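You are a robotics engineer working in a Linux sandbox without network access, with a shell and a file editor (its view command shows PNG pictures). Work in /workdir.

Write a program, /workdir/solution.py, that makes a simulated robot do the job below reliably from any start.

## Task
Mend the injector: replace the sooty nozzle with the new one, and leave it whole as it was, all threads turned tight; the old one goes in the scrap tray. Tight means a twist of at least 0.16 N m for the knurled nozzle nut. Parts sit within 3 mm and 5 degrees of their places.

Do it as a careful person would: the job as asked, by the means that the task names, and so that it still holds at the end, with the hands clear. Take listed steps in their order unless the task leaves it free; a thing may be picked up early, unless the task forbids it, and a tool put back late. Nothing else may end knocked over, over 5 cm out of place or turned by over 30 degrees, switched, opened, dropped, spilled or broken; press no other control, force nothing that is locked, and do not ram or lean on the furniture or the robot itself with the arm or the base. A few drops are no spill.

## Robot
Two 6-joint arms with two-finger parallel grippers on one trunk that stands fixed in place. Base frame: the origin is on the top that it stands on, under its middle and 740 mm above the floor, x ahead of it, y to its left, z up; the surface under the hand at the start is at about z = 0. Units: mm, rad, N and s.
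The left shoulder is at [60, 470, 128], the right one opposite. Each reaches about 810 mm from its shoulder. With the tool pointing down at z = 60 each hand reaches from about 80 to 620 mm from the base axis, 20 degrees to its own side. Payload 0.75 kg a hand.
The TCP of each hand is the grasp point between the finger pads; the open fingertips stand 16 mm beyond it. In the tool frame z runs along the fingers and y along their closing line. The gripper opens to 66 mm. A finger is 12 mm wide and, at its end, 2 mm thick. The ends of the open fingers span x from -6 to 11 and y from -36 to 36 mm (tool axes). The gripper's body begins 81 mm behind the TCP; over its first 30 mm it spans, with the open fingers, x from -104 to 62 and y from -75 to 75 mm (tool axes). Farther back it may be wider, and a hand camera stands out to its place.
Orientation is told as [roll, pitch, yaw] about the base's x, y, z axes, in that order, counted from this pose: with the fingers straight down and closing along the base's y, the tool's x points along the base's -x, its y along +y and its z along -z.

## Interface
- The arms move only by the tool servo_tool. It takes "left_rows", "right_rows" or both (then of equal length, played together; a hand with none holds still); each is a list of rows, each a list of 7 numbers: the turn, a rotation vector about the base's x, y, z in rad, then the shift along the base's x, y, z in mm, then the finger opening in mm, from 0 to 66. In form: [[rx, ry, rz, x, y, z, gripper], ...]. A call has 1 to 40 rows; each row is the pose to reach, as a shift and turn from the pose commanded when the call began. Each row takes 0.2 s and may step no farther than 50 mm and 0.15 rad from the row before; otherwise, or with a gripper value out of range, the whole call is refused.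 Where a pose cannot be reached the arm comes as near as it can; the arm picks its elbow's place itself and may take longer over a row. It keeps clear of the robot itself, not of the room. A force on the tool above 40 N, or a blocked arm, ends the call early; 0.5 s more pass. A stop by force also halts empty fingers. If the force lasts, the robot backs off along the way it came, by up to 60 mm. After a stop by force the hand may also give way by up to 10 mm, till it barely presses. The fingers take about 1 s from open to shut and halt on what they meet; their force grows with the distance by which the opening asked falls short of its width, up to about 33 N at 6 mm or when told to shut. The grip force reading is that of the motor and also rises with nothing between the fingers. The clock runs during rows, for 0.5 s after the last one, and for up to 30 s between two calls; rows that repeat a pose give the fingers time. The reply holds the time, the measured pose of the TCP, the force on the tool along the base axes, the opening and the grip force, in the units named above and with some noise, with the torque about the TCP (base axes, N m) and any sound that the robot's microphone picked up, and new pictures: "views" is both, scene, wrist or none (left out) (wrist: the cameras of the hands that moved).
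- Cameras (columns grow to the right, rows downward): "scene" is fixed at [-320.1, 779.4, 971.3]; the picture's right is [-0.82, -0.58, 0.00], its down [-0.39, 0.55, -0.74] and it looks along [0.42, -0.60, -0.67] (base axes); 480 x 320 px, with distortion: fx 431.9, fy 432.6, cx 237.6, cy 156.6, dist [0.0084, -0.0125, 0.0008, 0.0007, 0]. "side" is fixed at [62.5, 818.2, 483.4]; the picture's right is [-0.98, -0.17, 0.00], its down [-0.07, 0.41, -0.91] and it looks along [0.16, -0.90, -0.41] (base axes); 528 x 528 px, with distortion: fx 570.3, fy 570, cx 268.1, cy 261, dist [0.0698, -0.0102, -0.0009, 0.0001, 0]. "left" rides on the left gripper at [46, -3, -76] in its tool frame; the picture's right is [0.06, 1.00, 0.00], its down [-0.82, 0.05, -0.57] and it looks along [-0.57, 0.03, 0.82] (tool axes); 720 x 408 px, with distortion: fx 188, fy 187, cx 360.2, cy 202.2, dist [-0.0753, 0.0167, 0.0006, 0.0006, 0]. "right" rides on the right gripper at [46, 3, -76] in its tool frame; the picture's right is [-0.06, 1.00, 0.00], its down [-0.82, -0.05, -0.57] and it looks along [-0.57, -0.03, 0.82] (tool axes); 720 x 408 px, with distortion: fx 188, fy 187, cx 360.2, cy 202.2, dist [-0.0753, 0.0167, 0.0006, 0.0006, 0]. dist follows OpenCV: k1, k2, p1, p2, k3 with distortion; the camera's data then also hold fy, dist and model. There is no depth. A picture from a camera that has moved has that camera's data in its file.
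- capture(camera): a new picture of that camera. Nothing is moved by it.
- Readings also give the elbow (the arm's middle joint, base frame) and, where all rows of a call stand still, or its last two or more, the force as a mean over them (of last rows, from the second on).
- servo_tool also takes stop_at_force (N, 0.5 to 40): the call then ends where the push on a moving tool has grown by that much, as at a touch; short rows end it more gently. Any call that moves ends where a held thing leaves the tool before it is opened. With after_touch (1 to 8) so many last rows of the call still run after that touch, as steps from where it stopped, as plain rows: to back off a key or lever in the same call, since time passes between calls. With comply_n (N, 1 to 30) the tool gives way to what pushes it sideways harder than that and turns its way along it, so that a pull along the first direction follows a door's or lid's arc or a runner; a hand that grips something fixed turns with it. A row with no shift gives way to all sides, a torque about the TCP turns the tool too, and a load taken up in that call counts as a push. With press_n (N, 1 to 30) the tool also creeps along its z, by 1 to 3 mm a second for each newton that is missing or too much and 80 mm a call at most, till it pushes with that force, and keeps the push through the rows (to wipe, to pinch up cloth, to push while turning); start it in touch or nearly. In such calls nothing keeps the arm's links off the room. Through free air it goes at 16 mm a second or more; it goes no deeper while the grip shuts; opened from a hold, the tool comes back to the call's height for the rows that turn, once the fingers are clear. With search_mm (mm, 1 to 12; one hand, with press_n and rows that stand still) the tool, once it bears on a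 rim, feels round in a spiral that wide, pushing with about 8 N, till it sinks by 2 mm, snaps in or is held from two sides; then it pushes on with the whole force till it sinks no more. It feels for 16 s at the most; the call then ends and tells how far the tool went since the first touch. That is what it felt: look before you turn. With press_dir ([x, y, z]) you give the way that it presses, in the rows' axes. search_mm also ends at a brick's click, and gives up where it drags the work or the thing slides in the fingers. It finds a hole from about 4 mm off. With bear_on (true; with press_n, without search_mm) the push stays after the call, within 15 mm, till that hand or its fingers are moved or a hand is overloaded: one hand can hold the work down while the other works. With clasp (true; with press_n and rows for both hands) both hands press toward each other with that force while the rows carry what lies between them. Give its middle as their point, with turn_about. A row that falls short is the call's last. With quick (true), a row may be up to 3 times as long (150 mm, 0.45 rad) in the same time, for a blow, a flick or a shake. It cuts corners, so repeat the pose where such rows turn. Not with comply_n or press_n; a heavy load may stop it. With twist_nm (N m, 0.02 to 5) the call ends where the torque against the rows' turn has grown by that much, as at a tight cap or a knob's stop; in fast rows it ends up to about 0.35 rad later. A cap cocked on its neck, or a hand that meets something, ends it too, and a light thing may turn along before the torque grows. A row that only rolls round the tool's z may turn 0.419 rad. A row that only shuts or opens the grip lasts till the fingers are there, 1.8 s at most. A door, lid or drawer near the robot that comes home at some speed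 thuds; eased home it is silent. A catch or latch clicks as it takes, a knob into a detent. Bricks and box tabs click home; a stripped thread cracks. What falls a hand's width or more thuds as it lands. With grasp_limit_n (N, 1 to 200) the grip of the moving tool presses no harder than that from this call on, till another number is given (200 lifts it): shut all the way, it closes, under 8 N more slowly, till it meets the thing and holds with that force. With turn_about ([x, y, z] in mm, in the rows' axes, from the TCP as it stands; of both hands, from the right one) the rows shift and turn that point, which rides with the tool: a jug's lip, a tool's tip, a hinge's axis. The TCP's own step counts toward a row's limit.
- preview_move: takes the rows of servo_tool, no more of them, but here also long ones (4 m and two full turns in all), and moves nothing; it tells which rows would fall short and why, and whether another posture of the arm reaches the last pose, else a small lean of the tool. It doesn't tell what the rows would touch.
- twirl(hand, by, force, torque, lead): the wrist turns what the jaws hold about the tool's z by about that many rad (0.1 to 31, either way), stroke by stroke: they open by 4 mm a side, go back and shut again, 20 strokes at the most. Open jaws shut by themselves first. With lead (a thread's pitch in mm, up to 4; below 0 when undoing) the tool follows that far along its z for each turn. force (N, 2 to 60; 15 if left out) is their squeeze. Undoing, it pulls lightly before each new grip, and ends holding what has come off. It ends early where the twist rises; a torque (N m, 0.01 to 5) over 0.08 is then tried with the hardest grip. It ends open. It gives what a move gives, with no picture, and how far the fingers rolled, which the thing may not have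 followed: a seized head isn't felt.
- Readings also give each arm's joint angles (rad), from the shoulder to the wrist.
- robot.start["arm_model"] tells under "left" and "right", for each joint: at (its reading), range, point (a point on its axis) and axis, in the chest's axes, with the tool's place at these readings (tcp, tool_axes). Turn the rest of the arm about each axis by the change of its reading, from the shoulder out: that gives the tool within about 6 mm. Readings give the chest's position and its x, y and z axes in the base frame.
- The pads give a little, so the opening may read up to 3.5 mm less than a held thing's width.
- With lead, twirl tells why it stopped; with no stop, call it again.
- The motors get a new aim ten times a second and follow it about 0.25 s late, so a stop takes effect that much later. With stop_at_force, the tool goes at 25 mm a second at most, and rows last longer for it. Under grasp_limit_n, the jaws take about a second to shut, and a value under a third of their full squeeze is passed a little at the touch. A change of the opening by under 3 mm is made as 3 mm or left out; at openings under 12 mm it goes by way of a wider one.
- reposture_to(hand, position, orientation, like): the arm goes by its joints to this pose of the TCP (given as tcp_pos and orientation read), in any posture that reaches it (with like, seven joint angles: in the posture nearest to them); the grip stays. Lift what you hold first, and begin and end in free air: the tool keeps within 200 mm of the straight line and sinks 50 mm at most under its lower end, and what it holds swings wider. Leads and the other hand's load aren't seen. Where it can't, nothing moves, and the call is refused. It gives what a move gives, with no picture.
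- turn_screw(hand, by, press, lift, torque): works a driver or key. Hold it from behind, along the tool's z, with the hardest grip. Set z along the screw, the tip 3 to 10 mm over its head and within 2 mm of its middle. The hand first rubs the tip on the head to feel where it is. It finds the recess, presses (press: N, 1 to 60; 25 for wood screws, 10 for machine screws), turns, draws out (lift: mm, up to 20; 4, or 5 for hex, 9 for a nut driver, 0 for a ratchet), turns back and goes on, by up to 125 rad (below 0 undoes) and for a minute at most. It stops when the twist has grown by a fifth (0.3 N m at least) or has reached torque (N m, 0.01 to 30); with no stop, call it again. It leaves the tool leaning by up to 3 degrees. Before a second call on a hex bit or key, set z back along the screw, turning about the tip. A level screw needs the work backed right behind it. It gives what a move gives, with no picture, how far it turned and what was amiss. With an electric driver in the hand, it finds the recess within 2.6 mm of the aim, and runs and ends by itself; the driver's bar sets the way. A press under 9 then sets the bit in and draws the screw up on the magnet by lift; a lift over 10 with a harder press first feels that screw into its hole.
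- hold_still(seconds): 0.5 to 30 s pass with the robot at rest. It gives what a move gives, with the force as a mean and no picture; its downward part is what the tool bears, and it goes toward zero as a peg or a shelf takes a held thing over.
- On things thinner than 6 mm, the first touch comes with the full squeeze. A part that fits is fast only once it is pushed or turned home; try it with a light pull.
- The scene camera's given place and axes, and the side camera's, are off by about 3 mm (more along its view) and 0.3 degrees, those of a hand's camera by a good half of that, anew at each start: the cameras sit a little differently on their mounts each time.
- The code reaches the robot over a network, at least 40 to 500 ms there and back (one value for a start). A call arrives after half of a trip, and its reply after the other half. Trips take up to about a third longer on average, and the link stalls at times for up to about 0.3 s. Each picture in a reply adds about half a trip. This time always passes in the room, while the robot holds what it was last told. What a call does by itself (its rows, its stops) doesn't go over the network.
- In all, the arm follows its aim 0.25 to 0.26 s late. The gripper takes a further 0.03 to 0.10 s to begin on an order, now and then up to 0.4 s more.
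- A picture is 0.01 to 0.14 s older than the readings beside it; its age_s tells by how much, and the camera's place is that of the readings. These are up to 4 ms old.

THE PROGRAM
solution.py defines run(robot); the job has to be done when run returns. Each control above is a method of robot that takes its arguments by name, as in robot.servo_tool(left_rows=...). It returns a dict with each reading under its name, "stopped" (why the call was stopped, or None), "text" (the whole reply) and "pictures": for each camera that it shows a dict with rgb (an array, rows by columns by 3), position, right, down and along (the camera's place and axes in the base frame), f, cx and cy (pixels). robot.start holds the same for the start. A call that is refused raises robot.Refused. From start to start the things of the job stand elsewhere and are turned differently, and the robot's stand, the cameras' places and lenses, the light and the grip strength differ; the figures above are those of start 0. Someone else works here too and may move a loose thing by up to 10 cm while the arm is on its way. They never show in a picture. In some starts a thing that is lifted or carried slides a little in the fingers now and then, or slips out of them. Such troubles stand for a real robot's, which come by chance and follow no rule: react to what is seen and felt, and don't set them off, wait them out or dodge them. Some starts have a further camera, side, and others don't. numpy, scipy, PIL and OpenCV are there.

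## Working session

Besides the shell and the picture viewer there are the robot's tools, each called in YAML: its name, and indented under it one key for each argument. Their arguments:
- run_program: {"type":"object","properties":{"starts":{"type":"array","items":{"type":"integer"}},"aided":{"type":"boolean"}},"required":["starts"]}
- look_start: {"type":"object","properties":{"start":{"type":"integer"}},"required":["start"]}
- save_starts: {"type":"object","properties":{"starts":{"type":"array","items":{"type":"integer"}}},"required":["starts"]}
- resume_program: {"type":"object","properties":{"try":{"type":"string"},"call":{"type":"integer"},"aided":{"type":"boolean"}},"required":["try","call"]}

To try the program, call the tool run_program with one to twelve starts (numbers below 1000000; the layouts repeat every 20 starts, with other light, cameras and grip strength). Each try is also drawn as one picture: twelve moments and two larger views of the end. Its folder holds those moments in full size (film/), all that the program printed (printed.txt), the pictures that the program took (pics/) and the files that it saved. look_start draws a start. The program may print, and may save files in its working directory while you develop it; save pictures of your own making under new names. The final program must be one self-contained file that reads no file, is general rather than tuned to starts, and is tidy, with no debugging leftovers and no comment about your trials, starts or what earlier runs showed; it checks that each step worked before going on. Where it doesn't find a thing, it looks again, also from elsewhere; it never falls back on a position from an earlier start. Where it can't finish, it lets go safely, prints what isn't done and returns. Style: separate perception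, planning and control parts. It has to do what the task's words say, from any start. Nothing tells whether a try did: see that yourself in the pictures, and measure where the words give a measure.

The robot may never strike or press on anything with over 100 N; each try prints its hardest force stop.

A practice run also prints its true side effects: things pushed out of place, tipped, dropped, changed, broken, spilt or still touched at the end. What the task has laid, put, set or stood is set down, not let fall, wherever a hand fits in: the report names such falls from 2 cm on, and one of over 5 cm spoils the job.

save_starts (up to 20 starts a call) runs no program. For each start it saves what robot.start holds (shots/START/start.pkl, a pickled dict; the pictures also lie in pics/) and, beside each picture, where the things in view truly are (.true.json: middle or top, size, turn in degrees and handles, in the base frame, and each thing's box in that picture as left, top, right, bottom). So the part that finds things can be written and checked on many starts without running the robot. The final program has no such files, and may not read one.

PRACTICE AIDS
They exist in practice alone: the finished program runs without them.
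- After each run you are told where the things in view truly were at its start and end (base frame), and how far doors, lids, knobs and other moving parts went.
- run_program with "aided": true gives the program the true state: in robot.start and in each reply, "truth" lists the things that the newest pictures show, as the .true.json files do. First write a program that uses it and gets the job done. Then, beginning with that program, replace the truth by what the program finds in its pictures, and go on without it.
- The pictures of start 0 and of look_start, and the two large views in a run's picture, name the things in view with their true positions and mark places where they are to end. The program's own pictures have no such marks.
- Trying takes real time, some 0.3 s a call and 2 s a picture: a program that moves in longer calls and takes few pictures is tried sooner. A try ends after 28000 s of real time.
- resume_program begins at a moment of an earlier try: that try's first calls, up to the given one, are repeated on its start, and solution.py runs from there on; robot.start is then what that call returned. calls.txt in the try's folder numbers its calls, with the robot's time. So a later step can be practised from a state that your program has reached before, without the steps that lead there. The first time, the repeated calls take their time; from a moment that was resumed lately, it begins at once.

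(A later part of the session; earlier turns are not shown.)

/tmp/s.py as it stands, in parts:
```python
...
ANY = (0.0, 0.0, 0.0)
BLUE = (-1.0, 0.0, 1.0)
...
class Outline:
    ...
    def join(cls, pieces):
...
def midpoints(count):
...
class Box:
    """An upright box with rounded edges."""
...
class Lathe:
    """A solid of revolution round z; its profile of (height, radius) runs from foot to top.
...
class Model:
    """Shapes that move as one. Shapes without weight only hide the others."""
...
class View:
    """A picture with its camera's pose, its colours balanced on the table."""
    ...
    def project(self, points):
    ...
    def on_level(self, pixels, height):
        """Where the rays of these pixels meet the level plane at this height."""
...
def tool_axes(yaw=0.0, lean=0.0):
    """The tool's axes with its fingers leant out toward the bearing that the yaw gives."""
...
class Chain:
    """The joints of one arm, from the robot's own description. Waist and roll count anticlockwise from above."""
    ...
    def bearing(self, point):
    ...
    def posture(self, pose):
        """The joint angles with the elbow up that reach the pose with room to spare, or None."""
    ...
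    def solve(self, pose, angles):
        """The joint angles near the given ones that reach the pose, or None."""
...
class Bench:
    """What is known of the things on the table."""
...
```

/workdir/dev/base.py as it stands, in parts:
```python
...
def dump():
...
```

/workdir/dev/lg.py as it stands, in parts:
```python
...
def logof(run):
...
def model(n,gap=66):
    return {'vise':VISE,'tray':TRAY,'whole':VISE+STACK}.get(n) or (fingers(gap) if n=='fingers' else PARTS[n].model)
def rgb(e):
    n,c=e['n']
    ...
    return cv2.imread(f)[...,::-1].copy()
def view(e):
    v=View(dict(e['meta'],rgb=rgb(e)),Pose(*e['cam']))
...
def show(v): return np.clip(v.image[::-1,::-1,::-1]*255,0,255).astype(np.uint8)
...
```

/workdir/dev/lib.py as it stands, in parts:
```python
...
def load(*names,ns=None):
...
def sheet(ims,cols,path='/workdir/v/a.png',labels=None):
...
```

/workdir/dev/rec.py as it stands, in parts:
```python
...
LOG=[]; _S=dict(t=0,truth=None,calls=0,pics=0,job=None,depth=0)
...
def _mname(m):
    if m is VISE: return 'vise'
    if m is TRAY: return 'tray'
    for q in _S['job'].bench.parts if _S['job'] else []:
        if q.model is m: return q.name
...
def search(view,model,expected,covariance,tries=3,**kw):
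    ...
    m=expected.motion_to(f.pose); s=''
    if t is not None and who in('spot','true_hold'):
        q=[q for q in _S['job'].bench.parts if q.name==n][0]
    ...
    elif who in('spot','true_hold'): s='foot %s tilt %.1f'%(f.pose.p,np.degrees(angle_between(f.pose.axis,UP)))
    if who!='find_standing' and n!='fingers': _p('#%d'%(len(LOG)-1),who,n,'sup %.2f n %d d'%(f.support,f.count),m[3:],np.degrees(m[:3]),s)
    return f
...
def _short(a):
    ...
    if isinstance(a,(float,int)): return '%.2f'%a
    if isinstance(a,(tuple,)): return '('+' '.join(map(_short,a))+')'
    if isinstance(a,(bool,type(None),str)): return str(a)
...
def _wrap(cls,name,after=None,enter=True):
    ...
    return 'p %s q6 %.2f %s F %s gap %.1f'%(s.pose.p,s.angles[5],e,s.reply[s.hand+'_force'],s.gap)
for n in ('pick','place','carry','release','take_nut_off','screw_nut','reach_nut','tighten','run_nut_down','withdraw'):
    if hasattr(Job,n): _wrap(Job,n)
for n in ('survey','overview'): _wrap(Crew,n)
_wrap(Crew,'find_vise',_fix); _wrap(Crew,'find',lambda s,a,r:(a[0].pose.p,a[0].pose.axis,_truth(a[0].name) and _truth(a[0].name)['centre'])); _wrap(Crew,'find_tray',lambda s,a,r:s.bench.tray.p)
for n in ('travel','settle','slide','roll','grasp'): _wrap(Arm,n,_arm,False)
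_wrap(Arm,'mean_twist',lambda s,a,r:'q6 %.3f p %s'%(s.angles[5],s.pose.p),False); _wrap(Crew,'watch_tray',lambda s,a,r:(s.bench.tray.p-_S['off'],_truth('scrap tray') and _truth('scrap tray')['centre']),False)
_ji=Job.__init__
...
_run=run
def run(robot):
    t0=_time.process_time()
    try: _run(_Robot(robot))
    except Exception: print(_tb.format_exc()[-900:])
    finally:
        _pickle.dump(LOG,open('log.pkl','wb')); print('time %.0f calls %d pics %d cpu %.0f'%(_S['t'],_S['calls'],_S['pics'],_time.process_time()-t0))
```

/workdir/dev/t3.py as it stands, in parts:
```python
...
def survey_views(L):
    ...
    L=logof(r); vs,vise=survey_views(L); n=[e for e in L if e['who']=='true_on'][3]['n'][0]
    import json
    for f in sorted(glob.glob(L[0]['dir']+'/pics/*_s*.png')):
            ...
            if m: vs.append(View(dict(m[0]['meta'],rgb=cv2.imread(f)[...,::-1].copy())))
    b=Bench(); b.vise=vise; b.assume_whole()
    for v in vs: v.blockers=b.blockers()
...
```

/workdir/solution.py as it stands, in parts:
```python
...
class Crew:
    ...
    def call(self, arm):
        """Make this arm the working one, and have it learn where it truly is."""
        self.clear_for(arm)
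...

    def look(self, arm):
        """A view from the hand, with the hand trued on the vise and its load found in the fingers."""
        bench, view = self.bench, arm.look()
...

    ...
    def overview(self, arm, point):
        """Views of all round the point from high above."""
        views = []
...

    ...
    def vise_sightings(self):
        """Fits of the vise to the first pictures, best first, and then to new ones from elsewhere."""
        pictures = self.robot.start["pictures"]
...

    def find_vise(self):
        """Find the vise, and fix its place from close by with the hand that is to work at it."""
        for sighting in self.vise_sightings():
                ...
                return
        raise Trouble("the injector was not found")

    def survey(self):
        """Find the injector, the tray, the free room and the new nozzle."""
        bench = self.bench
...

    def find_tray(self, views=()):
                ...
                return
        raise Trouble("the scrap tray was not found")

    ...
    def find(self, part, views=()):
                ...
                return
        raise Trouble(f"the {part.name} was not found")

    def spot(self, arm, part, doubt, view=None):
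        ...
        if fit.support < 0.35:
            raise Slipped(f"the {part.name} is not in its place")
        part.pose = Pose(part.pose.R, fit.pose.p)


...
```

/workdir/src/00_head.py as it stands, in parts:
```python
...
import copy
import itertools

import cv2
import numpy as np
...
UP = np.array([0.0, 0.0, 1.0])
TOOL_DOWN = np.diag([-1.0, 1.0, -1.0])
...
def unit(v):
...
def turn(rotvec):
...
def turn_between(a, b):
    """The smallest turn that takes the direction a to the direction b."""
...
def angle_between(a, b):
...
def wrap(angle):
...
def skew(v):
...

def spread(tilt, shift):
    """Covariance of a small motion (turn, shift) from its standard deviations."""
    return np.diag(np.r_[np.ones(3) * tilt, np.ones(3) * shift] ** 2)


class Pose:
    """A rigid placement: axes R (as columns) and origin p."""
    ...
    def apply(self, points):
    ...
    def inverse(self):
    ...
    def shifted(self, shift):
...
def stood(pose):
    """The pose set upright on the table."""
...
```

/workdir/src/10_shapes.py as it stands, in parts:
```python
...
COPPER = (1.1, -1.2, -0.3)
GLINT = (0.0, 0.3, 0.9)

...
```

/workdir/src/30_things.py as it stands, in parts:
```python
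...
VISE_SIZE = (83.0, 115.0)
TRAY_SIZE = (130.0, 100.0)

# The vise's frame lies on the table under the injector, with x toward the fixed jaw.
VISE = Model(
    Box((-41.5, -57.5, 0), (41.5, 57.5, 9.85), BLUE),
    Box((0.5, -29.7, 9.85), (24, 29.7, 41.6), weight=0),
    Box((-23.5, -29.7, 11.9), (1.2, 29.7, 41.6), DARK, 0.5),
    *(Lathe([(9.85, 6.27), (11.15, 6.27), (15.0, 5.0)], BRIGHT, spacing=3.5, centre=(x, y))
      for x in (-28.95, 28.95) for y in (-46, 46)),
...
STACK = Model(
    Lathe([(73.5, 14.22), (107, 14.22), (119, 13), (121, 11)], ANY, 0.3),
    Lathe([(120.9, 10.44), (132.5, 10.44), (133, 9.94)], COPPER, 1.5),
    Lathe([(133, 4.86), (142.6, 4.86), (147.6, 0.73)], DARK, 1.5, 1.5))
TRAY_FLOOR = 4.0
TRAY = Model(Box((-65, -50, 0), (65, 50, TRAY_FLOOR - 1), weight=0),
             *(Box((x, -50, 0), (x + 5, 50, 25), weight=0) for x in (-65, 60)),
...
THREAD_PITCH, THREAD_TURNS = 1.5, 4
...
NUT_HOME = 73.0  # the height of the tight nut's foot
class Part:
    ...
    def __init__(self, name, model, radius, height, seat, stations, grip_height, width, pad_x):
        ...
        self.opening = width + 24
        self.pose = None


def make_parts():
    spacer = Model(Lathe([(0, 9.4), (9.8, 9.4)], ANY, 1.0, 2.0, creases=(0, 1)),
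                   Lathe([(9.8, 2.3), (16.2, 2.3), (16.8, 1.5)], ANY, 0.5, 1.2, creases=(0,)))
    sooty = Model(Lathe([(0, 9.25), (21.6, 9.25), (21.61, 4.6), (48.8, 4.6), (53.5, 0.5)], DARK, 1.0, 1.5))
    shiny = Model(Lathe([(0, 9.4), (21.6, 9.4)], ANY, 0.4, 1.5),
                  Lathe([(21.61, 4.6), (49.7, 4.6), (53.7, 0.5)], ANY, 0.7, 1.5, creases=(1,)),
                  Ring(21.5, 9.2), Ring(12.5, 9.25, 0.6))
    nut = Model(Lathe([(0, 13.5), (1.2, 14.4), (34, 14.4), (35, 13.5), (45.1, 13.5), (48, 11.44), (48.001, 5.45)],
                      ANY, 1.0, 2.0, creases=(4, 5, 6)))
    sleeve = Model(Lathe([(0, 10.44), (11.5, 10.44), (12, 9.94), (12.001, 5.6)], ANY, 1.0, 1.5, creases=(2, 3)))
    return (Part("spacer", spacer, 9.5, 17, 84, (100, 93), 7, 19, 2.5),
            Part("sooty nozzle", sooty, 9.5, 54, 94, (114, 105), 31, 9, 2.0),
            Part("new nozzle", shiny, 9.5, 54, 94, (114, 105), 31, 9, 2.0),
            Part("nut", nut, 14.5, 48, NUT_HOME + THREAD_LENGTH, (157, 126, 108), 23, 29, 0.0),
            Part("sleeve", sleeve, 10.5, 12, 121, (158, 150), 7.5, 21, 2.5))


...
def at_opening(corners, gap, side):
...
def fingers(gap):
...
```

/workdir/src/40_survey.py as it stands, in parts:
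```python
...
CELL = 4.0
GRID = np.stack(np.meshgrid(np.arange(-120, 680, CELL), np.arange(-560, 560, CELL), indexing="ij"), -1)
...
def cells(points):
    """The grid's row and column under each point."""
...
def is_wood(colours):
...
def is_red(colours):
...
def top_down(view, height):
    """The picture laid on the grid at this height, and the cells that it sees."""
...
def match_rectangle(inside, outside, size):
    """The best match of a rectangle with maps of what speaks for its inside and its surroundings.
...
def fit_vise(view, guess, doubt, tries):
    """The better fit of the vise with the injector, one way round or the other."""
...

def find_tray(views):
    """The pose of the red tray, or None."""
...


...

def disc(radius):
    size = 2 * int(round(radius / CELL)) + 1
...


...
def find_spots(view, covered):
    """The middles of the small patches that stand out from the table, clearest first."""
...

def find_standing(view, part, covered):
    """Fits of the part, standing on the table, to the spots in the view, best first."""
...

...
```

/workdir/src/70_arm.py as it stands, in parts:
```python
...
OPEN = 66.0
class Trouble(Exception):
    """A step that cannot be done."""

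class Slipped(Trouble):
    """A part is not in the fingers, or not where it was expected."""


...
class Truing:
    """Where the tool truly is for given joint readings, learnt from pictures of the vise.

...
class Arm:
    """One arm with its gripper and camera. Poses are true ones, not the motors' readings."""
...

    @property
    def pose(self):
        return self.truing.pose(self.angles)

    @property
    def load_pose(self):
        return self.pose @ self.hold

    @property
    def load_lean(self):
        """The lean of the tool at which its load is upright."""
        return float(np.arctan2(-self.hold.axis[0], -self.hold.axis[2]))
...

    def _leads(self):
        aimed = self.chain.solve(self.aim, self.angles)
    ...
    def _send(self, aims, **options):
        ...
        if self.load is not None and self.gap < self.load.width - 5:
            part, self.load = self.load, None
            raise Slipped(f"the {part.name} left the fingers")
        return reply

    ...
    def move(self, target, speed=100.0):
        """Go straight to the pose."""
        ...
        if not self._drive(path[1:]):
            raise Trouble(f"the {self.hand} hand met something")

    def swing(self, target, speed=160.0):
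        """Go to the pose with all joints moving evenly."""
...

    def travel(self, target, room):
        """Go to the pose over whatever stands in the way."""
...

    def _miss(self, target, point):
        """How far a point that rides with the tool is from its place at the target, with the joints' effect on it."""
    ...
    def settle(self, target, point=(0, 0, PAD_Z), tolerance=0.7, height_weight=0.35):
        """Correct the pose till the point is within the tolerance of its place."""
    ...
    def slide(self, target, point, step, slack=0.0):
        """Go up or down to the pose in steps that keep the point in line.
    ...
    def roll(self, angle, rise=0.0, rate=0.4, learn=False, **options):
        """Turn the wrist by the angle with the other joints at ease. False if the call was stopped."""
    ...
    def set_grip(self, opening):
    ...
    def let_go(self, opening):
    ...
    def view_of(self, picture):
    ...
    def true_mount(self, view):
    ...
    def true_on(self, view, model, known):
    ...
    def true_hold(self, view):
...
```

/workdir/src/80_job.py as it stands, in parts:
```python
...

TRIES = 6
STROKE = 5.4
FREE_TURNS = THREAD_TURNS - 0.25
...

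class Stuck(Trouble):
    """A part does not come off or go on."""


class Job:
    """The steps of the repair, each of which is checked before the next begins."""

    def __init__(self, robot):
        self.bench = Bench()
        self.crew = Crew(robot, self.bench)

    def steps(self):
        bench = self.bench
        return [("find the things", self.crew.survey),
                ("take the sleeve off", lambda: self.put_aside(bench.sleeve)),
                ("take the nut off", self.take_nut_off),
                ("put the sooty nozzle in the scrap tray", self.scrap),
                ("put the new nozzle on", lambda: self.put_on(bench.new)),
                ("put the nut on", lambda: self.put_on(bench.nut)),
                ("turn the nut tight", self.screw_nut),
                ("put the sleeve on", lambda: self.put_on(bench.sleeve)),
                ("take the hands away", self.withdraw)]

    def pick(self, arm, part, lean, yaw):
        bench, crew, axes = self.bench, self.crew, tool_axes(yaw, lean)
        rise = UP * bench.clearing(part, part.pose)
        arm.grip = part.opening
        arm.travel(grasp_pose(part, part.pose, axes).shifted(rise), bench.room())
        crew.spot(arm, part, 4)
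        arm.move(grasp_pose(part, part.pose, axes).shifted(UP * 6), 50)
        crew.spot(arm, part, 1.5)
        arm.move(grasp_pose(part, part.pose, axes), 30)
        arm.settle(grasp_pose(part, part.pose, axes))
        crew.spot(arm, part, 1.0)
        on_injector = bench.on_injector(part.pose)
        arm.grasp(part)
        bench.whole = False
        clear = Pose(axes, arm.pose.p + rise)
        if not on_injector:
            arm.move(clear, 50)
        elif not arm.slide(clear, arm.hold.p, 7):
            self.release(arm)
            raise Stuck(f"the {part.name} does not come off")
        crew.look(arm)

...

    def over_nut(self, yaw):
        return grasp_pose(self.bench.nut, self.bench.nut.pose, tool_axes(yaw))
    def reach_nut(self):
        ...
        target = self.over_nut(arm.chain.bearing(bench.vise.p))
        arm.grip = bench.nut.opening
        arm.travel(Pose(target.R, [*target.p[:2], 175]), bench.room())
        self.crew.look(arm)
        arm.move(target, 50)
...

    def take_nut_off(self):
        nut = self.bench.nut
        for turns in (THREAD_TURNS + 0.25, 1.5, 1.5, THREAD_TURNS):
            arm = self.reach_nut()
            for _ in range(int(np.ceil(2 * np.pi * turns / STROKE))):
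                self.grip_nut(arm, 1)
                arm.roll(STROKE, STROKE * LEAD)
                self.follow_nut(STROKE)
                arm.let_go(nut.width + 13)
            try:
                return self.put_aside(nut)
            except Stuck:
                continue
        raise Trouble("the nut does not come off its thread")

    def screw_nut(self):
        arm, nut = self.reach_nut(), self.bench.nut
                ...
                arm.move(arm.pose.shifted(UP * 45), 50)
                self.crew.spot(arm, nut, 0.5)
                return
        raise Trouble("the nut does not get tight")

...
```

```bash
cd /workdir/dev && python3 - <<'E'
s=open('lg.py').read()
old=s[s.index('def rgb(e):'):s.index('def view(e):')]
new='''import functools,json
@functools.lru_cache(None)
def files(d):
    caps=[int(l.split()[0]) for l in open(d+'/calls.txt') if 'capture' in l]
    fs=sorted((f for f in glob.glob(d+'/pics/*.png') if not f.split('/')[-1].startswith('000_')),key=lambda f:int(f.split('/')[-1].split('_')[0]))
    return dict(zip(caps,fs))
def picture(f):
    m=json.load(open(f[:-4]+'.json')); m['rgb']=cv2.imread(f)[...,::-1].copy(); return m
def rgb(e):
    n,c=e['n']
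    if c=='hand': c=min(('left','right'),key=lambda h:np.abs(np.array(json.load(open(e['dir']+'/pics/000_%s.json'%h))['position'])-e['meta']['position']).sum())
    f=files(e['dir'])[n] if n else e['dir']+'/pics/000_%s.png'%c
    return cv2.imread(f)[...,::-1].copy()
'''
open('lg.py','w').write(s.replace(old,new))
s=open('t3.py').read()
old=s[s.index("    import json"):s.index("    b=Bench()")]
new='''    for k in (n+1,n+2):
        f=files(L[0]['dir']).get(k)
        if f and '_s' in f.split('/')[-1]: vs.append(View(picture(f)))
'''
open('t3.py','w').write(s.replace(old,new))
E
cat ../runs/019_start0/pics/015_scene.json | head -c 600; python3 t3.py 019_start0 019_start1 019_start2 019_start3
```

```text
{"position": [-320.1, 779.4, 971.3], "right": [-0.8181, -0.5751, 0.0], "down": [-0.3876, 0.5513, -0.7388], "along": [0.4249, -0.6043, -0.674], "f": 431.9, "cx": 237.6, "cy": 156.6, "fy": 432.6, "dist": [0.0084, -0.0125, 0.0008, 0.0007, 0], "model": "radial", "age_s": 0.036}019_start0 6 [204. 212.   0.] [array([192., 236.,   0.]), None, None, None, array([204., 228.,   0.]), array([208., 232.,   0.])]
019_start1 6 [248. 256.   0.] [array([248., 228.,   0.]), None, None, None, array([256., 224.,   0.]), array([260., 216.,   0.])]
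019_start2 6 [208. 104.   0.] [array([176., 136.,   0.]), None, None, None, array([192., 120.,   0.]), array([208., 120.,   0.])]
019_start3 6 [176. 108.   0.] [array([176., 108.,   0.]), None, None, None, array([160., 112.,   0.]), array([172., 108.,   0.])]
```

View /workdir/v/a.png

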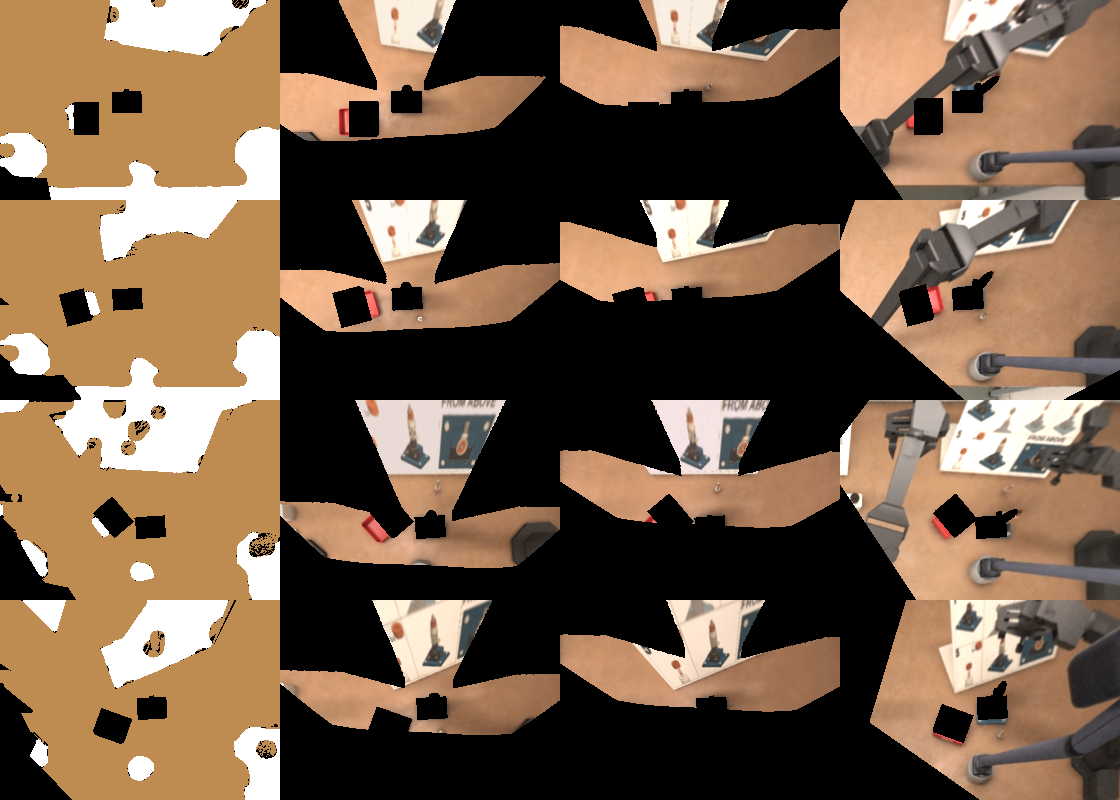

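```bash
cd /workdir/dev && python3 - <<'E'
from lg import *
L=logof('019_start0'); L3=logof('019_start3')
ims=[show(view(L[103])),show(view(L[74]))]
v=view(L[103]); u=v.project(np.array([[44,165,15.]]))[0].astype(int); print(u)
def crop(v,p,h=50):
    u=v.project(np.array([p],float))[0]; return cv2.resize(cv2.getRectSubPix(np.uint8(np.clip(v.image[...,::-1]*255,0,255)),(2*h,2*h),tuple(map(float,u)))[::-1,::-1],(360,408),interpolation=cv2.INTER_CUBIC)
es=[e for e in L3 if e['who']=='true_on'][-4:]
ims+=[np.hstack([crop(v,(44,165,15)),crop(view(L[74]),(44,165,15),25)]),np.hstack([crop(view(es[0]),(171,-134,15),25),crop(view(es[1]),(171,-134,15),25)])]
sheet(ims,2)
import json; m=pickle.load(open('/workdir/shots/0/start.pkl','rb'))['arm_model']['left']['range']; print(m)
E
```

```text
[356 169]
[[-3.05433, 3.05433], [-1.81514, 1.22173], [0.0, 0.0], [0.03491, 3.10669], [-3.05433, 3.05433], [-1.8326, 2.19911], [-3.05433, 3.05433]]
```

View /workdir/v/a.png

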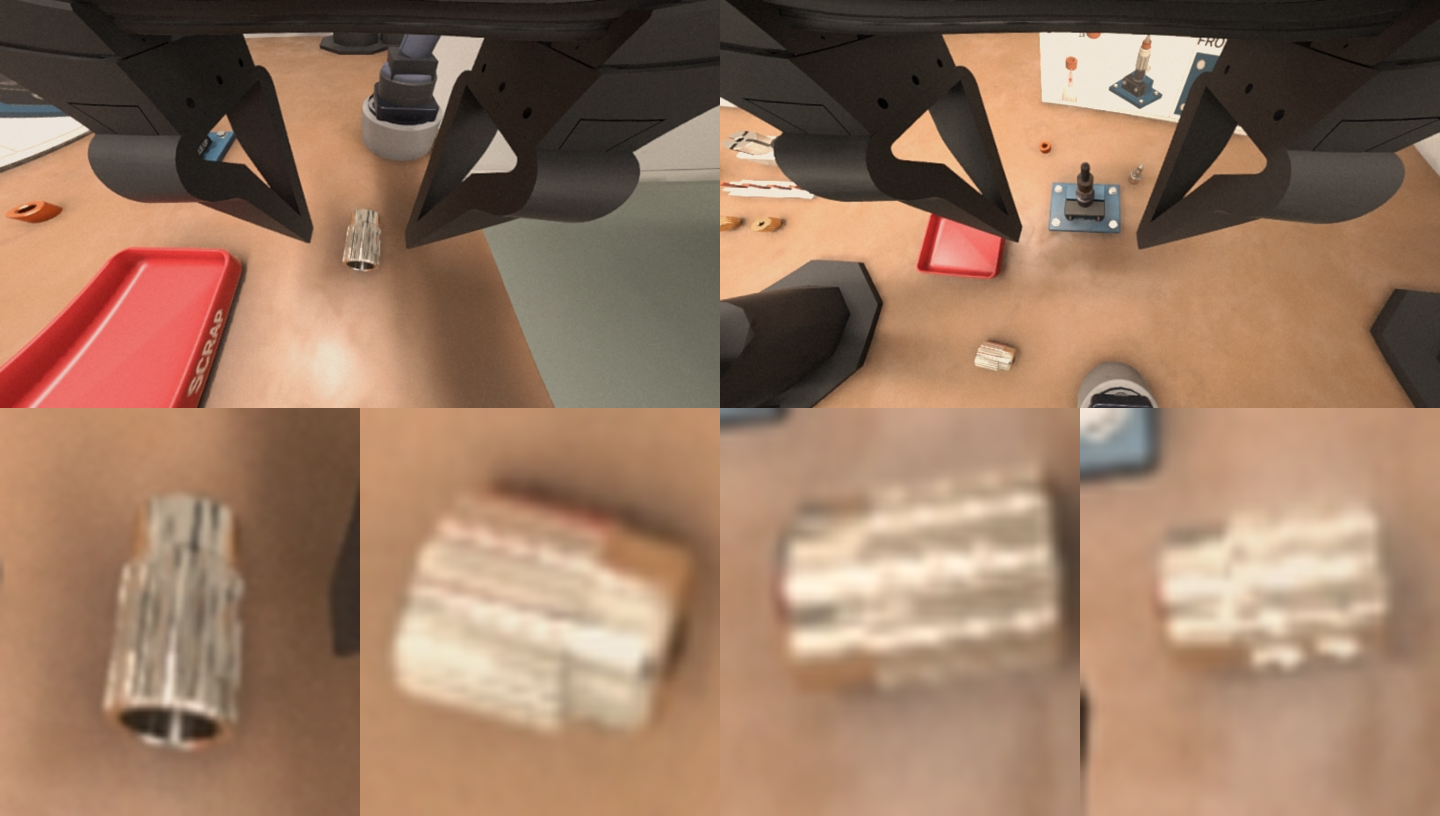

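```bash
cd /workdir && python3 - <<'E'
p='src/00_head.py'; s=open(p).read()
s=s.replace('import itertools\n','import itertools\nfrom collections import namedtuple\n')
s=s.replace('''def spread(tilt, shift):
    """Covariance of a small motion (turn, shift) from its standard deviations."""
    return np.diag(np.r_[np.ones(3) * tilt, np.ones(3) * shift] ** 2)
''','''def spread(tilt, shift, pivot=(0, 0, 0)):
    """Covariance of a small motion (turn, shift) from its standard deviations, with the turns about the pivot."""
    root = np.diag(np.r_[np.ones(3) * tilt, np.ones(3) * shift])
    root[3:, :3] = skew(pivot) @ root[:3, :3]
    return root @ root.T
''')
open(p,'w').write(s)

p='src/10_shapes.py'; s=open(p).read()
s=s.replace("GLINT = (","RED = (0.5, -1.2, 0.0)\nGLINT = (")
open(p,'w').write(s)

p='src/30_things.py'; s=open(p).read()
s=s.replace('''TRAY = Model(Box(''','''TRAY_HULL = Model(Box((-65, -50, 0), (65, 50, 25), RED, rounding=2.0))
TRAY = Model(Box(''')
s=s.replace('''        self.pose = None

''','''        self.pose = None

    def middle(self, pose):
        return pose.apply(UP * self.height / 2)

    def resting(self, point, tip=0.0, heading=0.0):
        """The pose on a level floor with its middle over the point, tipped by 0, 90 or 180 degrees toward the heading."""
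        axes = turn(UP * heading) @ turn([0, tip, 0])
        rise = self.radius if np.sin(tip) > 0.5 else self.height / 2
        return Pose(axes, point + UP * rise - axes[:, 2] * self.height / 2)

    def lying(self, point, count):
        return [self.resting(point, np.pi / 2, heading) for heading in midpoints(count) * 2 * np.pi]

    def doubt(self, pose, shift, heading):
        """The covariance of a resting pose that is known to within this shift and heading."""
        return spread([0.006, 0.006, heading], [shift, shift, 1.2], pose.axis * self.height / 2)

''')
s=s.replace('''    nut = Model(Lathe([(0, 13.5), (1.2, 14.4), (34, 14.4), (35, 13.5), (45.1, 13.5), (48, 11.44), (48.001, 5.45)],
                      ANY, 1.0, 2.0, creases=(4, 5, 6)))''','''    nut = Model(Lathe([(-0.001, 11.0), (0, 13.5), (1.2, 14.4), (34, 14.4), (35, 13.5), (45.1, 13.5), (48, 11.44),
                       (48.001, 5.45)], ANY, 1.0, 2.0, creases=(0, 5, 6, 7)))''')
s=s.replace("(114, 105), 31, 9","(114, 105), 34, 9")
open(p,'w').write(s)

p='src/40_survey.py'; s=open(p).read()
old=s[s.index('def find_tray'):s.index('def disc')]
new='''def fit_tray(view, guess, shift):
    fit = search(view, TRAY_HULL, guess, spread([0.004, 0.004, 0.012 * shift], [shift, shift, 1.0]))
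    return fit if fit.support > 0.45 and fit.count > 30 else None


def find_tray(view):
    """The fit of the tray to a red patch, or None."""
    colours, seen = top_down(view, 21)
    red = is_red(colours) & seen
    wood = is_wood(colours) & seen & ~red
    guess, score = match_rectangle(red - 0.7 * wood, 0.5 * wood - red, TRAY_SIZE)
    return fit_tray(view, guess, 8) if score > 0.3 else None


def chart_table(views):
    """The cells that show bare wood, and those that something large covers."""
    votes = np.zeros(GRID.shape[:2])
    for view in views:
        colours, seen = top_down(view, 0)
        votes += seen * np.where(is_wood(colours), 1, -0.8)
    covered = cv2.morphologyEx(np.uint8(votes < 0), cv2.MORPH_OPEN, disc(12))
    covered = cv2.morphologyEx(covered, cv2.MORPH_CLOSE, disc(36)) > 0
    return (votes > 0) & ~covered, covered


'''
s=s.replace(old,new)
old=s[s.index('def find_standing'):]
new='''def fit_resting(view, part, point, shift, tries):
    """The best fit of the part as it stands, lies or stands on its head at about this point of the floor."""
    guesses = [part.resting(point), part.resting(point, np.pi), *part.lying(point, 8)]
    sight = point + UP * part.radius - view.pose.p
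    fits = []
    for guess in guesses:
        guess = guess.shifted(sight * [1, 1, 0] * (part.middle(guess)[2] - point[2] - part.radius) / sight[2])
        fits.append(search(view, part.model, guess, part.doubt(guess, shift, 0.25), tries))
    return max(fits, key=lambda fit: fit.support * min(fit.count, 25))


def sight_part(views, part, covered, floor):
    """Fits of the part to the spots in the views, the most likely first and one for each place."""
    fits = []
    for view in views:
        for middle in find_spots(view, covered)[:5]:
            level = floor(view.on_level(middle, part.radius)[0])
            point = view.on_level(middle, level + part.radius)[0] - UP * part.radius
            fits.append(fit_resting(view, part, point, 5, 1))
    fits = sorted((fit for fit in fits if fit.support > 0.3 and fit.count > 25), key=lambda fit: -fit.support)
    places = []
    for fit in fits:
        near = [place for place in places if np.linalg.norm(part.middle(place[0].pose) - part.middle(fit.pose)) < 25]
        near[0].append(fit) if near else places.append([fit])
    places.sort(key=lambda place: -sum(fit.support - 0.25 for fit in place))
    return [place[0] for place in places]
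'''
s=s.replace(old,new)
open(p,'w').write(s)
E
cat > src/60_plan.py <<'E'


# --------------------------------------------------------------------------
# Planning: room, stances and routes
# --------------------------------------------------------------------------

PAD_Z = 10.0  # where along the tool's z the pads take hold
MARGINS = (0, 8, 16, 28)
COLLIDING = 90  # the crowding of points that break all margins
GRIP_ANGLES = np.radians(np.arange(-180, 180, 10))
MOST_LEAN = np.radians(52)
MOST_LEAN_AT_INJECTOR = np.radians(32)

Plan = namedtuple("Plan", "cost arm axes goal")


def lattice(*ranges):
    return np.stack(np.meshgrid(*(np.linspace(*r) for r in ranges)), -1).reshape(-1, 3)


def tip_points(gap):
    """Points on the ends of the fingers, in the tool frame."""
    finger = np.r_[lattice((-3, 8, 2), (0, 3, 2), (16, 16, 1)), lattice((-11, 13, 3), (0, 12, 2), (0, -8, 2))]
    return np.r_[at_opening(finger, gap, -1), at_opening(finger, gap, 1)]


def body_points(gap):
    """Points round the rest of the gripper, in the tool frame."""
    finger = np.r_[lattice((-22, 18, 4), (0, 25, 3), (-20, -32, 2)), lattice((-33, 32, 6), (0, 42, 4), (-45, -45, 1))]
    return np.r_[at_opening(finger, gap, -1), at_opening(finger, gap, 1),
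                 lattice((-104, 62, 14), (-75, 75, 13), (-76, -76, 1)),
                 lattice((30, 50, 2), (-25, 25, 4), (-64, -64, 1)),
                 lattice((-104, 62, 2), (-75, 75, 7), (-111, -140, 2)),
                 lattice((-60, 60, 2), (-60, 60, 5), (-170, -240, 3))]


def part_points(part):
    angles = midpoints(10) * 2 * np.pi
    rim = np.c_[np.cos(angles), np.sin(angles), 0 * angles] * part.radius
    return np.r_[rim, rim + UP * part.height]


def grasp_pose(part, pose, axes):
    """The tool's pose, with these axes, that grips the part at this pose."""
    return Pose(axes, pose.apply(UP * part.grip_height) - axes @ [part.pad_x, 0, PAD_Z])


class Bench:
    """What is known of the things on the table."""

    def __init__(self):
        self.parts = self.spacer, self.sooty, self.new, self.nut, self.sleeve = make_parts()
        self.vise = self.tray = None
        self.whole = False  # whether the injector is still as it was found
        self.bare = self.covered = np.zeros(GRID.shape[:2], bool)

    def assume_whole(self):
        self.whole = True
        for part in (self.spacer, self.sooty, self.sleeve):
            part.pose = self.seat(part)
        self.nut.pose = self.vise.shifted(UP * NUT_HOME)

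    def seat(self, part):
        return self.vise.shifted(UP * part.seat)

    def on_injector(self, pose):
        return pose is not None and pose.p[2] > 60 and np.linalg.norm((pose.p - self.vise.p)[:2]) < 8

    def in_tray(self, point):
        return self.tray is not None and (np.abs(self.tray.local(point)[:2]) < np.array(TRAY_SIZE) / 2 - 4).all()

    def stack(self):
        """The parts on the injector, the lowest first."""
        return [part for part in self.parts if self.on_injector(part.pose)]

    def floor(self, point):
        """The height of what a thing rests on at this point."""
        if (np.abs(self.vise.local(point)[:2]) < np.array(VISE_SIZE) / 2).all():
            return PLATE_HEIGHT
        return TRAY_FLOOR if self.in_tray(point) else 0.0

    def clearing(self, part, pose):
        """How far the hand must rise from its grip on the part to be clear, with the part or without it."""
        over = part.height - part.grip_height + 22
        return max(over, part.stations[0] - pose.p[2]) if self.on_injector(pose) else max(over, 36)

    def blockers(self, but=None):
        """The models of the known things with their poses, without the given model."""
        things = [(VISE, self.vise), (TRAY, self.tray)] + [(part.model, part.pose) for part in self.parts]
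        return [(model, pose) for model, pose in things if pose is not None and model is not but]

    def room(self, but=None, injector=True):
        """The free room over the table, without this part and, if asked, without the injector."""
        # What covers the table and is not known is taken to rise steeply, as a leaning card does.
        depth = cv2.distanceTransform(np.uint8(self.covered), cv2.DIST_L2, 3) * CELL
        heights = np.where(self.covered, np.minimum(3 * depth, 270), -100).astype(np.float32)
        floor = np.dstack([GRID, np.zeros(GRID.shape[:2])])

        def stand(inside, height):
            heights[inside] = np.maximum(heights[inside], height)

        def round_about(point, radius):
            return np.linalg.norm(GRID - point[:2], axis=-1) < radius + CELL / 2

        stand(round_about(np.zeros(2), 35), 900)
        if self.tray is not None:
            beyond = (np.abs(self.tray.local(floor)[..., :2]) - np.array(TRAY_SIZE) / 2).max(-1)
            stand(np.abs(beyond + 3) < 6, 25)
        if self.vise is not None:
            local = np.abs(self.vise.local(floor)[..., :2])
            stand((local < [43, 59]).all(-1), 15)
            stand((local < [31, 31]).all(-1), 42)
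            stand((local < [38, 9]).all(-1), 62)
            if injector:
                stand(round_about(self.vise.p, 13), 84)
        for part in self.parts:
            if part.pose is not None and part is not but and (injector or not self.on_injector(part.pose)):
                top = part.pose.apply(part_points(part))[:, 2].max()
                for height in (0, part.height / 2, part.height):
                    stand(round_about(part.pose.apply(UP * height), part.radius), top)
        return Room(heights)


class Room:
    """A map of heights, grown by each of the margins."""

    def __init__(self, heights):
        self.layers = [cv2.dilate(heights, disc(margin)) + 0.6 * margin for margin in MARGINS]

    def crowding(self, points):
        """Nothing where all points keep the widest margin, and more for each margin that they break."""
        under = cells(points)
        shares = np.array([np.mean(points[..., 2] < np.maximum(layer[under], -2)) for layer in self.layers])
        return float((shares > 0) @ np.array([60, 25, 8, 2]) + 60 * shares.sum())


def stances(chain, pose, angle):
    """The yaws and leans at which the fingers close level across a part at this pose, at this angle to its axis."""
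    tip = angle_between(pose.axis, UP)
    if np.sin(tip) < 0.2:
        ways = [(chain.bearing(pose.p) + roll, np.pi * round(tip / np.pi)) for roll in np.arange(-2.6, 2.61, 0.2)]
    else:
        heading = np.arctan2(pose.axis[1], pose.axis[0])
        ways = [(heading, tip), (heading + np.pi, -tip)]
    return [(yaw, wrap(angle - tip)) for yaw, tip in ways]


class Site:
    """A pose at which a part is to be gripped or let go, with the room round it."""

    def __init__(self, bench, part, pose):
        self.part, self.pose, self.rise = part, pose, UP * bench.clearing(part, pose)
        self.room = bench.room(but=part, injector=not bench.on_injector(pose))
        self.most_lean = MOST_LEAN_AT_INJECTOR if bench.on_injector(pose) else MOST_LEAN
        self.tips, self.body = tip_points(part.opening), body_points(part.opening)

    def stance(self, chain, angle, limit=np.inf, leeway=0.0):
        """The cost and the tool's axes of the best grip at this angle from which the hand can also rise."""
        options = []
        for yaw, lean in stances(chain, self.pose, angle):
            cost = 20 * abs(lean) + 30 * lean ** 2 + 1.5 * abs(wrap(yaw - chain.bearing(self.pose.p)))
            if abs(lean) < self.most_lean + leeway and cost < limit:
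                grasp = grasp_pose(self.part, self.pose, tool_axes(yaw, lean))
                crowding = self.room.crowding(grasp.apply(self.body))
                if crowding < COLLIDING:
                    options.append((cost + crowding + 0.5 * self.room.crowding(grasp.apply(self.tips)), grasp))
        for cost, grasp in sorted(options, key=lambda option: option[0]):
            if cost < limit and all(chain.posture(pose) is not None for pose in (grasp, grasp.shifted(self.rise))):
                return cost, grasp.R
        return np.inf, None


def plan_carry(arms, start, end):
    """The best way to carry a part between two sites, with the first arm preferred, or None."""
    best = Plan(np.inf, None, None, end.pose)
    for rank, arm in enumerate(arms):
        for angle in sorted(GRIP_ANGLES, key=abs):
            first, axes = start.stance(arm.chain, angle, best.cost - 12 * rank)
            if axes is not None:
                cost = 12 * rank + first + end.stance(arm.chain, angle, best.cost - 12 * rank - first)[0]
                best = Plan(cost, arm, axes, end.pose) if cost < best.cost else best
    return best if best.arm else None


def cheapest(plans):
    return min(filter(None, plans), key=lambda plan: plan.cost, default=None)


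def rest_sites(bench, part):
    """Bare places round the vise where the part can stand, the nearest and roomiest first."""
    taken = ~bench.bare | (bench.room(but=part).layers[0] > 0)
    space = cv2.distanceTransform(np.uint8(~taken), cv2.DIST_L2, 5) * CELL
    options = []
    for radius in (105, 125, 150, 180, 220):
        for angle in np.arange(0, 2 * np.pi, np.pi / 12):
            point = bench.vise.p + radius * np.array([np.cos(angle), np.sin(angle), 0])
            if space[cells(point)] > 36 and not bench.in_tray(point):
                options.append((0.15 * radius + 0.3 * max(0, 70 - space[cells(point)]) - 0.02 * point[0], point))
    chosen = []
    for _, point in sorted(options, key=lambda option: option[0]):
        if all(np.linalg.norm(point - other) > 45 for other in chosen):
            chosen.append(point)
            yield Site(bench, part, part.resting(point))


def plan_aside(arm, bench, part):
    """The carry that stands the part on the table, or None."""
    start = Site(bench, part, part.pose)
    plans = filter(None, (plan_carry([arm], start, rest) for rest in rest_sites(bench, part)))
    return cheapest(plan._replace(cost=plan.cost + 2 * rank) for rank, plan in enumerate(itertools.islice(plans, 4)))


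def plan_step(arms, bench, part, goals):
    """The first carry toward one of the goals, or None.

    It ends on the table where the part must change hands, be stood up, or first be laid so that it can be stood up.
    """
    start, ends = Site(bench, part, part.pose), [Site(bench, part, goal) for goal in goals]
    plan = cheapest(plan_carry(arms, start, end) for end in ends)
    if plan is not None:
        return plan
    rests = (rest for rest in rest_sites(bench, part) if plan_carry(arms, rest, ends[0]))
    rests = list(itertools.islice(rests, 6))
    plan = cheapest(plan_carry(arms, start, rest) for rest in rests)
    for rest in rests:
        if plan is None:
            for site in (Site(bench, part, pose) for pose in part.lying(rest.pose.p, 12)):
                first, second = plan_carry(arms, start, site), plan_carry(arms, site, rest)
                if first and second:
                    plan = cheapest([plan, first._replace(cost=first.cost + second.cost)])
    return plan


def plan_hover(arms, bench, part, pose):
    """An arm and a pose of its tool from which it has a close view of a part at this pose, or None."""
    site = Site(bench, part, pose.shifted(UP * bench.clearing(part, pose)))
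    site.rise = 0
    plan = plan_carry(arms, site, site)
    return plan and (plan.arm, grasp_pose(part, site.pose, plan.axes))


def highest_over(chain, pose, height):
    """The joint angles for the pose raised to this height, or as near to it as the arm reaches."""
    for z in [*np.arange(height, pose.p[2], -8), pose.p[2]]:
        angles = chain.posture(Pose(pose.R, [*pose.p[:2], z]))
        if angles is not None:
            return angles
    return None


def plan_route(chain, angles, goal, points, room):
    """The lowest way up, over and down from these joint angles to the goal that has room for the points.

    Returns the poses between which the joints move evenly, or None.
    """
    start, best_cost, best = chain.place(angles)[0], np.inf, None
    for height in np.arange(max(min(start.p[2], goal.p[2]), 76), 340, 12):
        first, last = (highest_over(chain, pose, height) for pose in (start, goal))
        if last is None or 0.12 * height > best_cost:
            break
        way = [chain.place(between)[0] for between in np.linspace(angles if first is None else first, last, 30)]
        cost = room.crowding(np.array([pose.apply(points) for pose in way])) + 0.12 * height
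        if cost < best_cost:
            best_cost, best = cost, (way[0], way[-1])
    return best


def plan_view(chain, point, lean):
    """A pose for looking down on the point from high up, drawn toward the shoulder as far as the reach demands."""
    axes = tool_axes(0, lean)
    for share in np.arange(0, 1, 0.02):
        x, y = point[:2] + share * (chain.shoulder[:2] - point[:2])
        pose = Pose(axes, [np.clip(x - 10, 165, 270), y, 405] - axes @ chain.wrist)
        if chain.posture(pose) is not None:
            return pose
    return None
E
cat > src/75_crew.py <<'E'


# --------------------------------------------------------------------------
# Control: looking round
# --------------------------------------------------------------------------

VIEW_LEANS = np.radians([0, -18, 18, 34])
VIEW_POINTS = np.array([(230.0, 0.0), (220.0, 170.0), (220.0, -170.0)])
PARKING = np.array([250.0, 400.0, 320.0])


class Crew:
    """The two arms and the cameras. One arm works at a time while the other waits aside."""

    def __init__(self, robot, bench):
        self.robot, self.bench = robot, bench
        self.arms = [Arm(robot, hand) for hand in ("left", "right")]
        self.parked = []
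        self.room_cameras = {name: None for name in ("scene", "side") if name in robot.start["pictures"]}

    def nearest(self, point):
        return min(self.arms, key=lambda arm: np.linalg.norm(point[:2] - arm.chain.shoulder[:2]))

    def park(self, arm):
        if arm not in self.parked:
            place = PARKING * [1, np.sign(arm.chain.shoulder[1]), 1]
            arm.travel(Pose(TOOL_DOWN, place), self.bench.room())
            self.parked.append(arm)

    def clear_for(self, arm):
        self.park(*(other for other in self.arms if other is not arm))
        self.parked = [other for other in self.parked if other is not arm]

    def call(self, arm):
        """Make this arm the working one, and have it learn where it truly is."""
        self.clear_for(arm)
        if not arm.trued:
            self.overview(arm, self.bench.vise.p)
            arm.trued = True

    def vise_model(self, view):
        """The model to true a view on; the view is told what else stands in the way."""
        bench = self.bench
        view.blockers = [] if bench.whole else bench.blockers(but=VISE)
        return VISE + STACK if bench.whole else VISE

    def look(self, arm):
        """A view from the hand, with the hand trued on the vise and its load found in the fingers."""
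        bench, view = self.bench, arm.look()
        if arm.load is not None:
            arm.load.pose = arm.load_pose
        elif arm.gap > OPEN - 3:
            arm.true_mount(view)
        arm.true_on(view, self.vise_model(view), bench.vise)
        if arm.load is not None:
            view.blockers = bench.blockers(but=arm.load.model)
            arm.true_hold(view)
        view.blockers = bench.blockers()
        return view

    def room_view(self, name, pictures=None):
        """A view from a camera in the room, which is trued on the vise when that first shows."""
        view = View((pictures or self.robot.capture(camera=name)["pictures"])[name], self.room_cameras[name])
        if self.room_cameras[name] is None and self.bench.vise is not None:
            fit = search(view, self.vise_model(view), self.bench.vise, spread([0.005, 0.005, 0.015], 8))
            if fit.support > 0.6:
                self.room_cameras[name] = view.pose = self.bench.vise @ fit.pose.inverse() @ view.pose
        view.blockers = self.bench.blockers()
        return view

    def room_views(self, pictures=None):
        return [self.room_view(name, pictures) for name in self.room_cameras]

    def overview(self, arm, point):
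        """Views of all round the point from high above."""
        views = []
        for lean in VIEW_LEANS:
            arm.travel(plan_view(arm.chain, point, lean), self.bench.room(), OPEN)
            views.append(self.look(arm))
        return views

    def rounds(self, arm, point):
        """Sets of views for a search: with this arm round the point first, then from elsewhere."""
        for arm, centre in [(arm, point)] + [(self.nearest(centre), centre) for centre in VIEW_POINTS]:
            self.call(arm)
            yield self.overview(arm, centre) + self.room_views()

    def vise_sightings(self):
        """Fits of the vise to the first pictures, best first, and then to new ones from elsewhere."""
        pictures = self.robot.start["pictures"]
        views = self.room_views(pictures) + [arm.view_of(pictures[arm.hand]) for arm in self.arms]
        yield from sorted(filter(None, map(find_vise, views)), key=lambda fit: -fit.merit)
        for centre in VIEW_POINTS:
            arm = self.nearest(centre)
            self.clear_for(arm)
            arm.travel(plan_view(arm.chain, centre - [50, 0], 0).shifted(UP * 10), self.bench.room())
            yield from filter(None, map(find_vise, [arm.look(), *self.room_views()]))

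    def find_vise(self):
        """Find the vise, and fix its place from close by with the hand that is to work at it."""
        for sighting in self.vise_sightings():
            arm = self.nearest(sighting.pose.p)
            self.clear_for(arm)
            arm.travel(plan_view(arm.chain, sighting.pose.p - [20, 0, 0], 0), self.bench.room())
            view = arm.look()
            arm.true_mount(view)
            doubt = arm.truing.doubt(arm.angles, sighting.pose.p) + spread([0.01, 0.01, 0.03], [8, 8, 1])
            fit = fit_vise(view, stood(sighting.pose), doubt, 4)
            if fit.support > 0.6 and fit.count > 100:
                self.bench.vise = arm.truing.level(arm.angles, fit.pose)
                self.arms.sort(key=lambda other: other is not arm)
                return
        raise Trouble("the injector was not found")

    def survey(self):
        """Find the injector, the tray, the free room and the new nozzle."""
        bench = self.bench
        self.find_vise()
        bench.assume_whole()
        arm = self.arms[0]
        above = [self.room_view("scene", self.robot.start["pictures"])] + self.overview(arm, bench.vise.p)
        arm.trued = True
        around = self.room_views()
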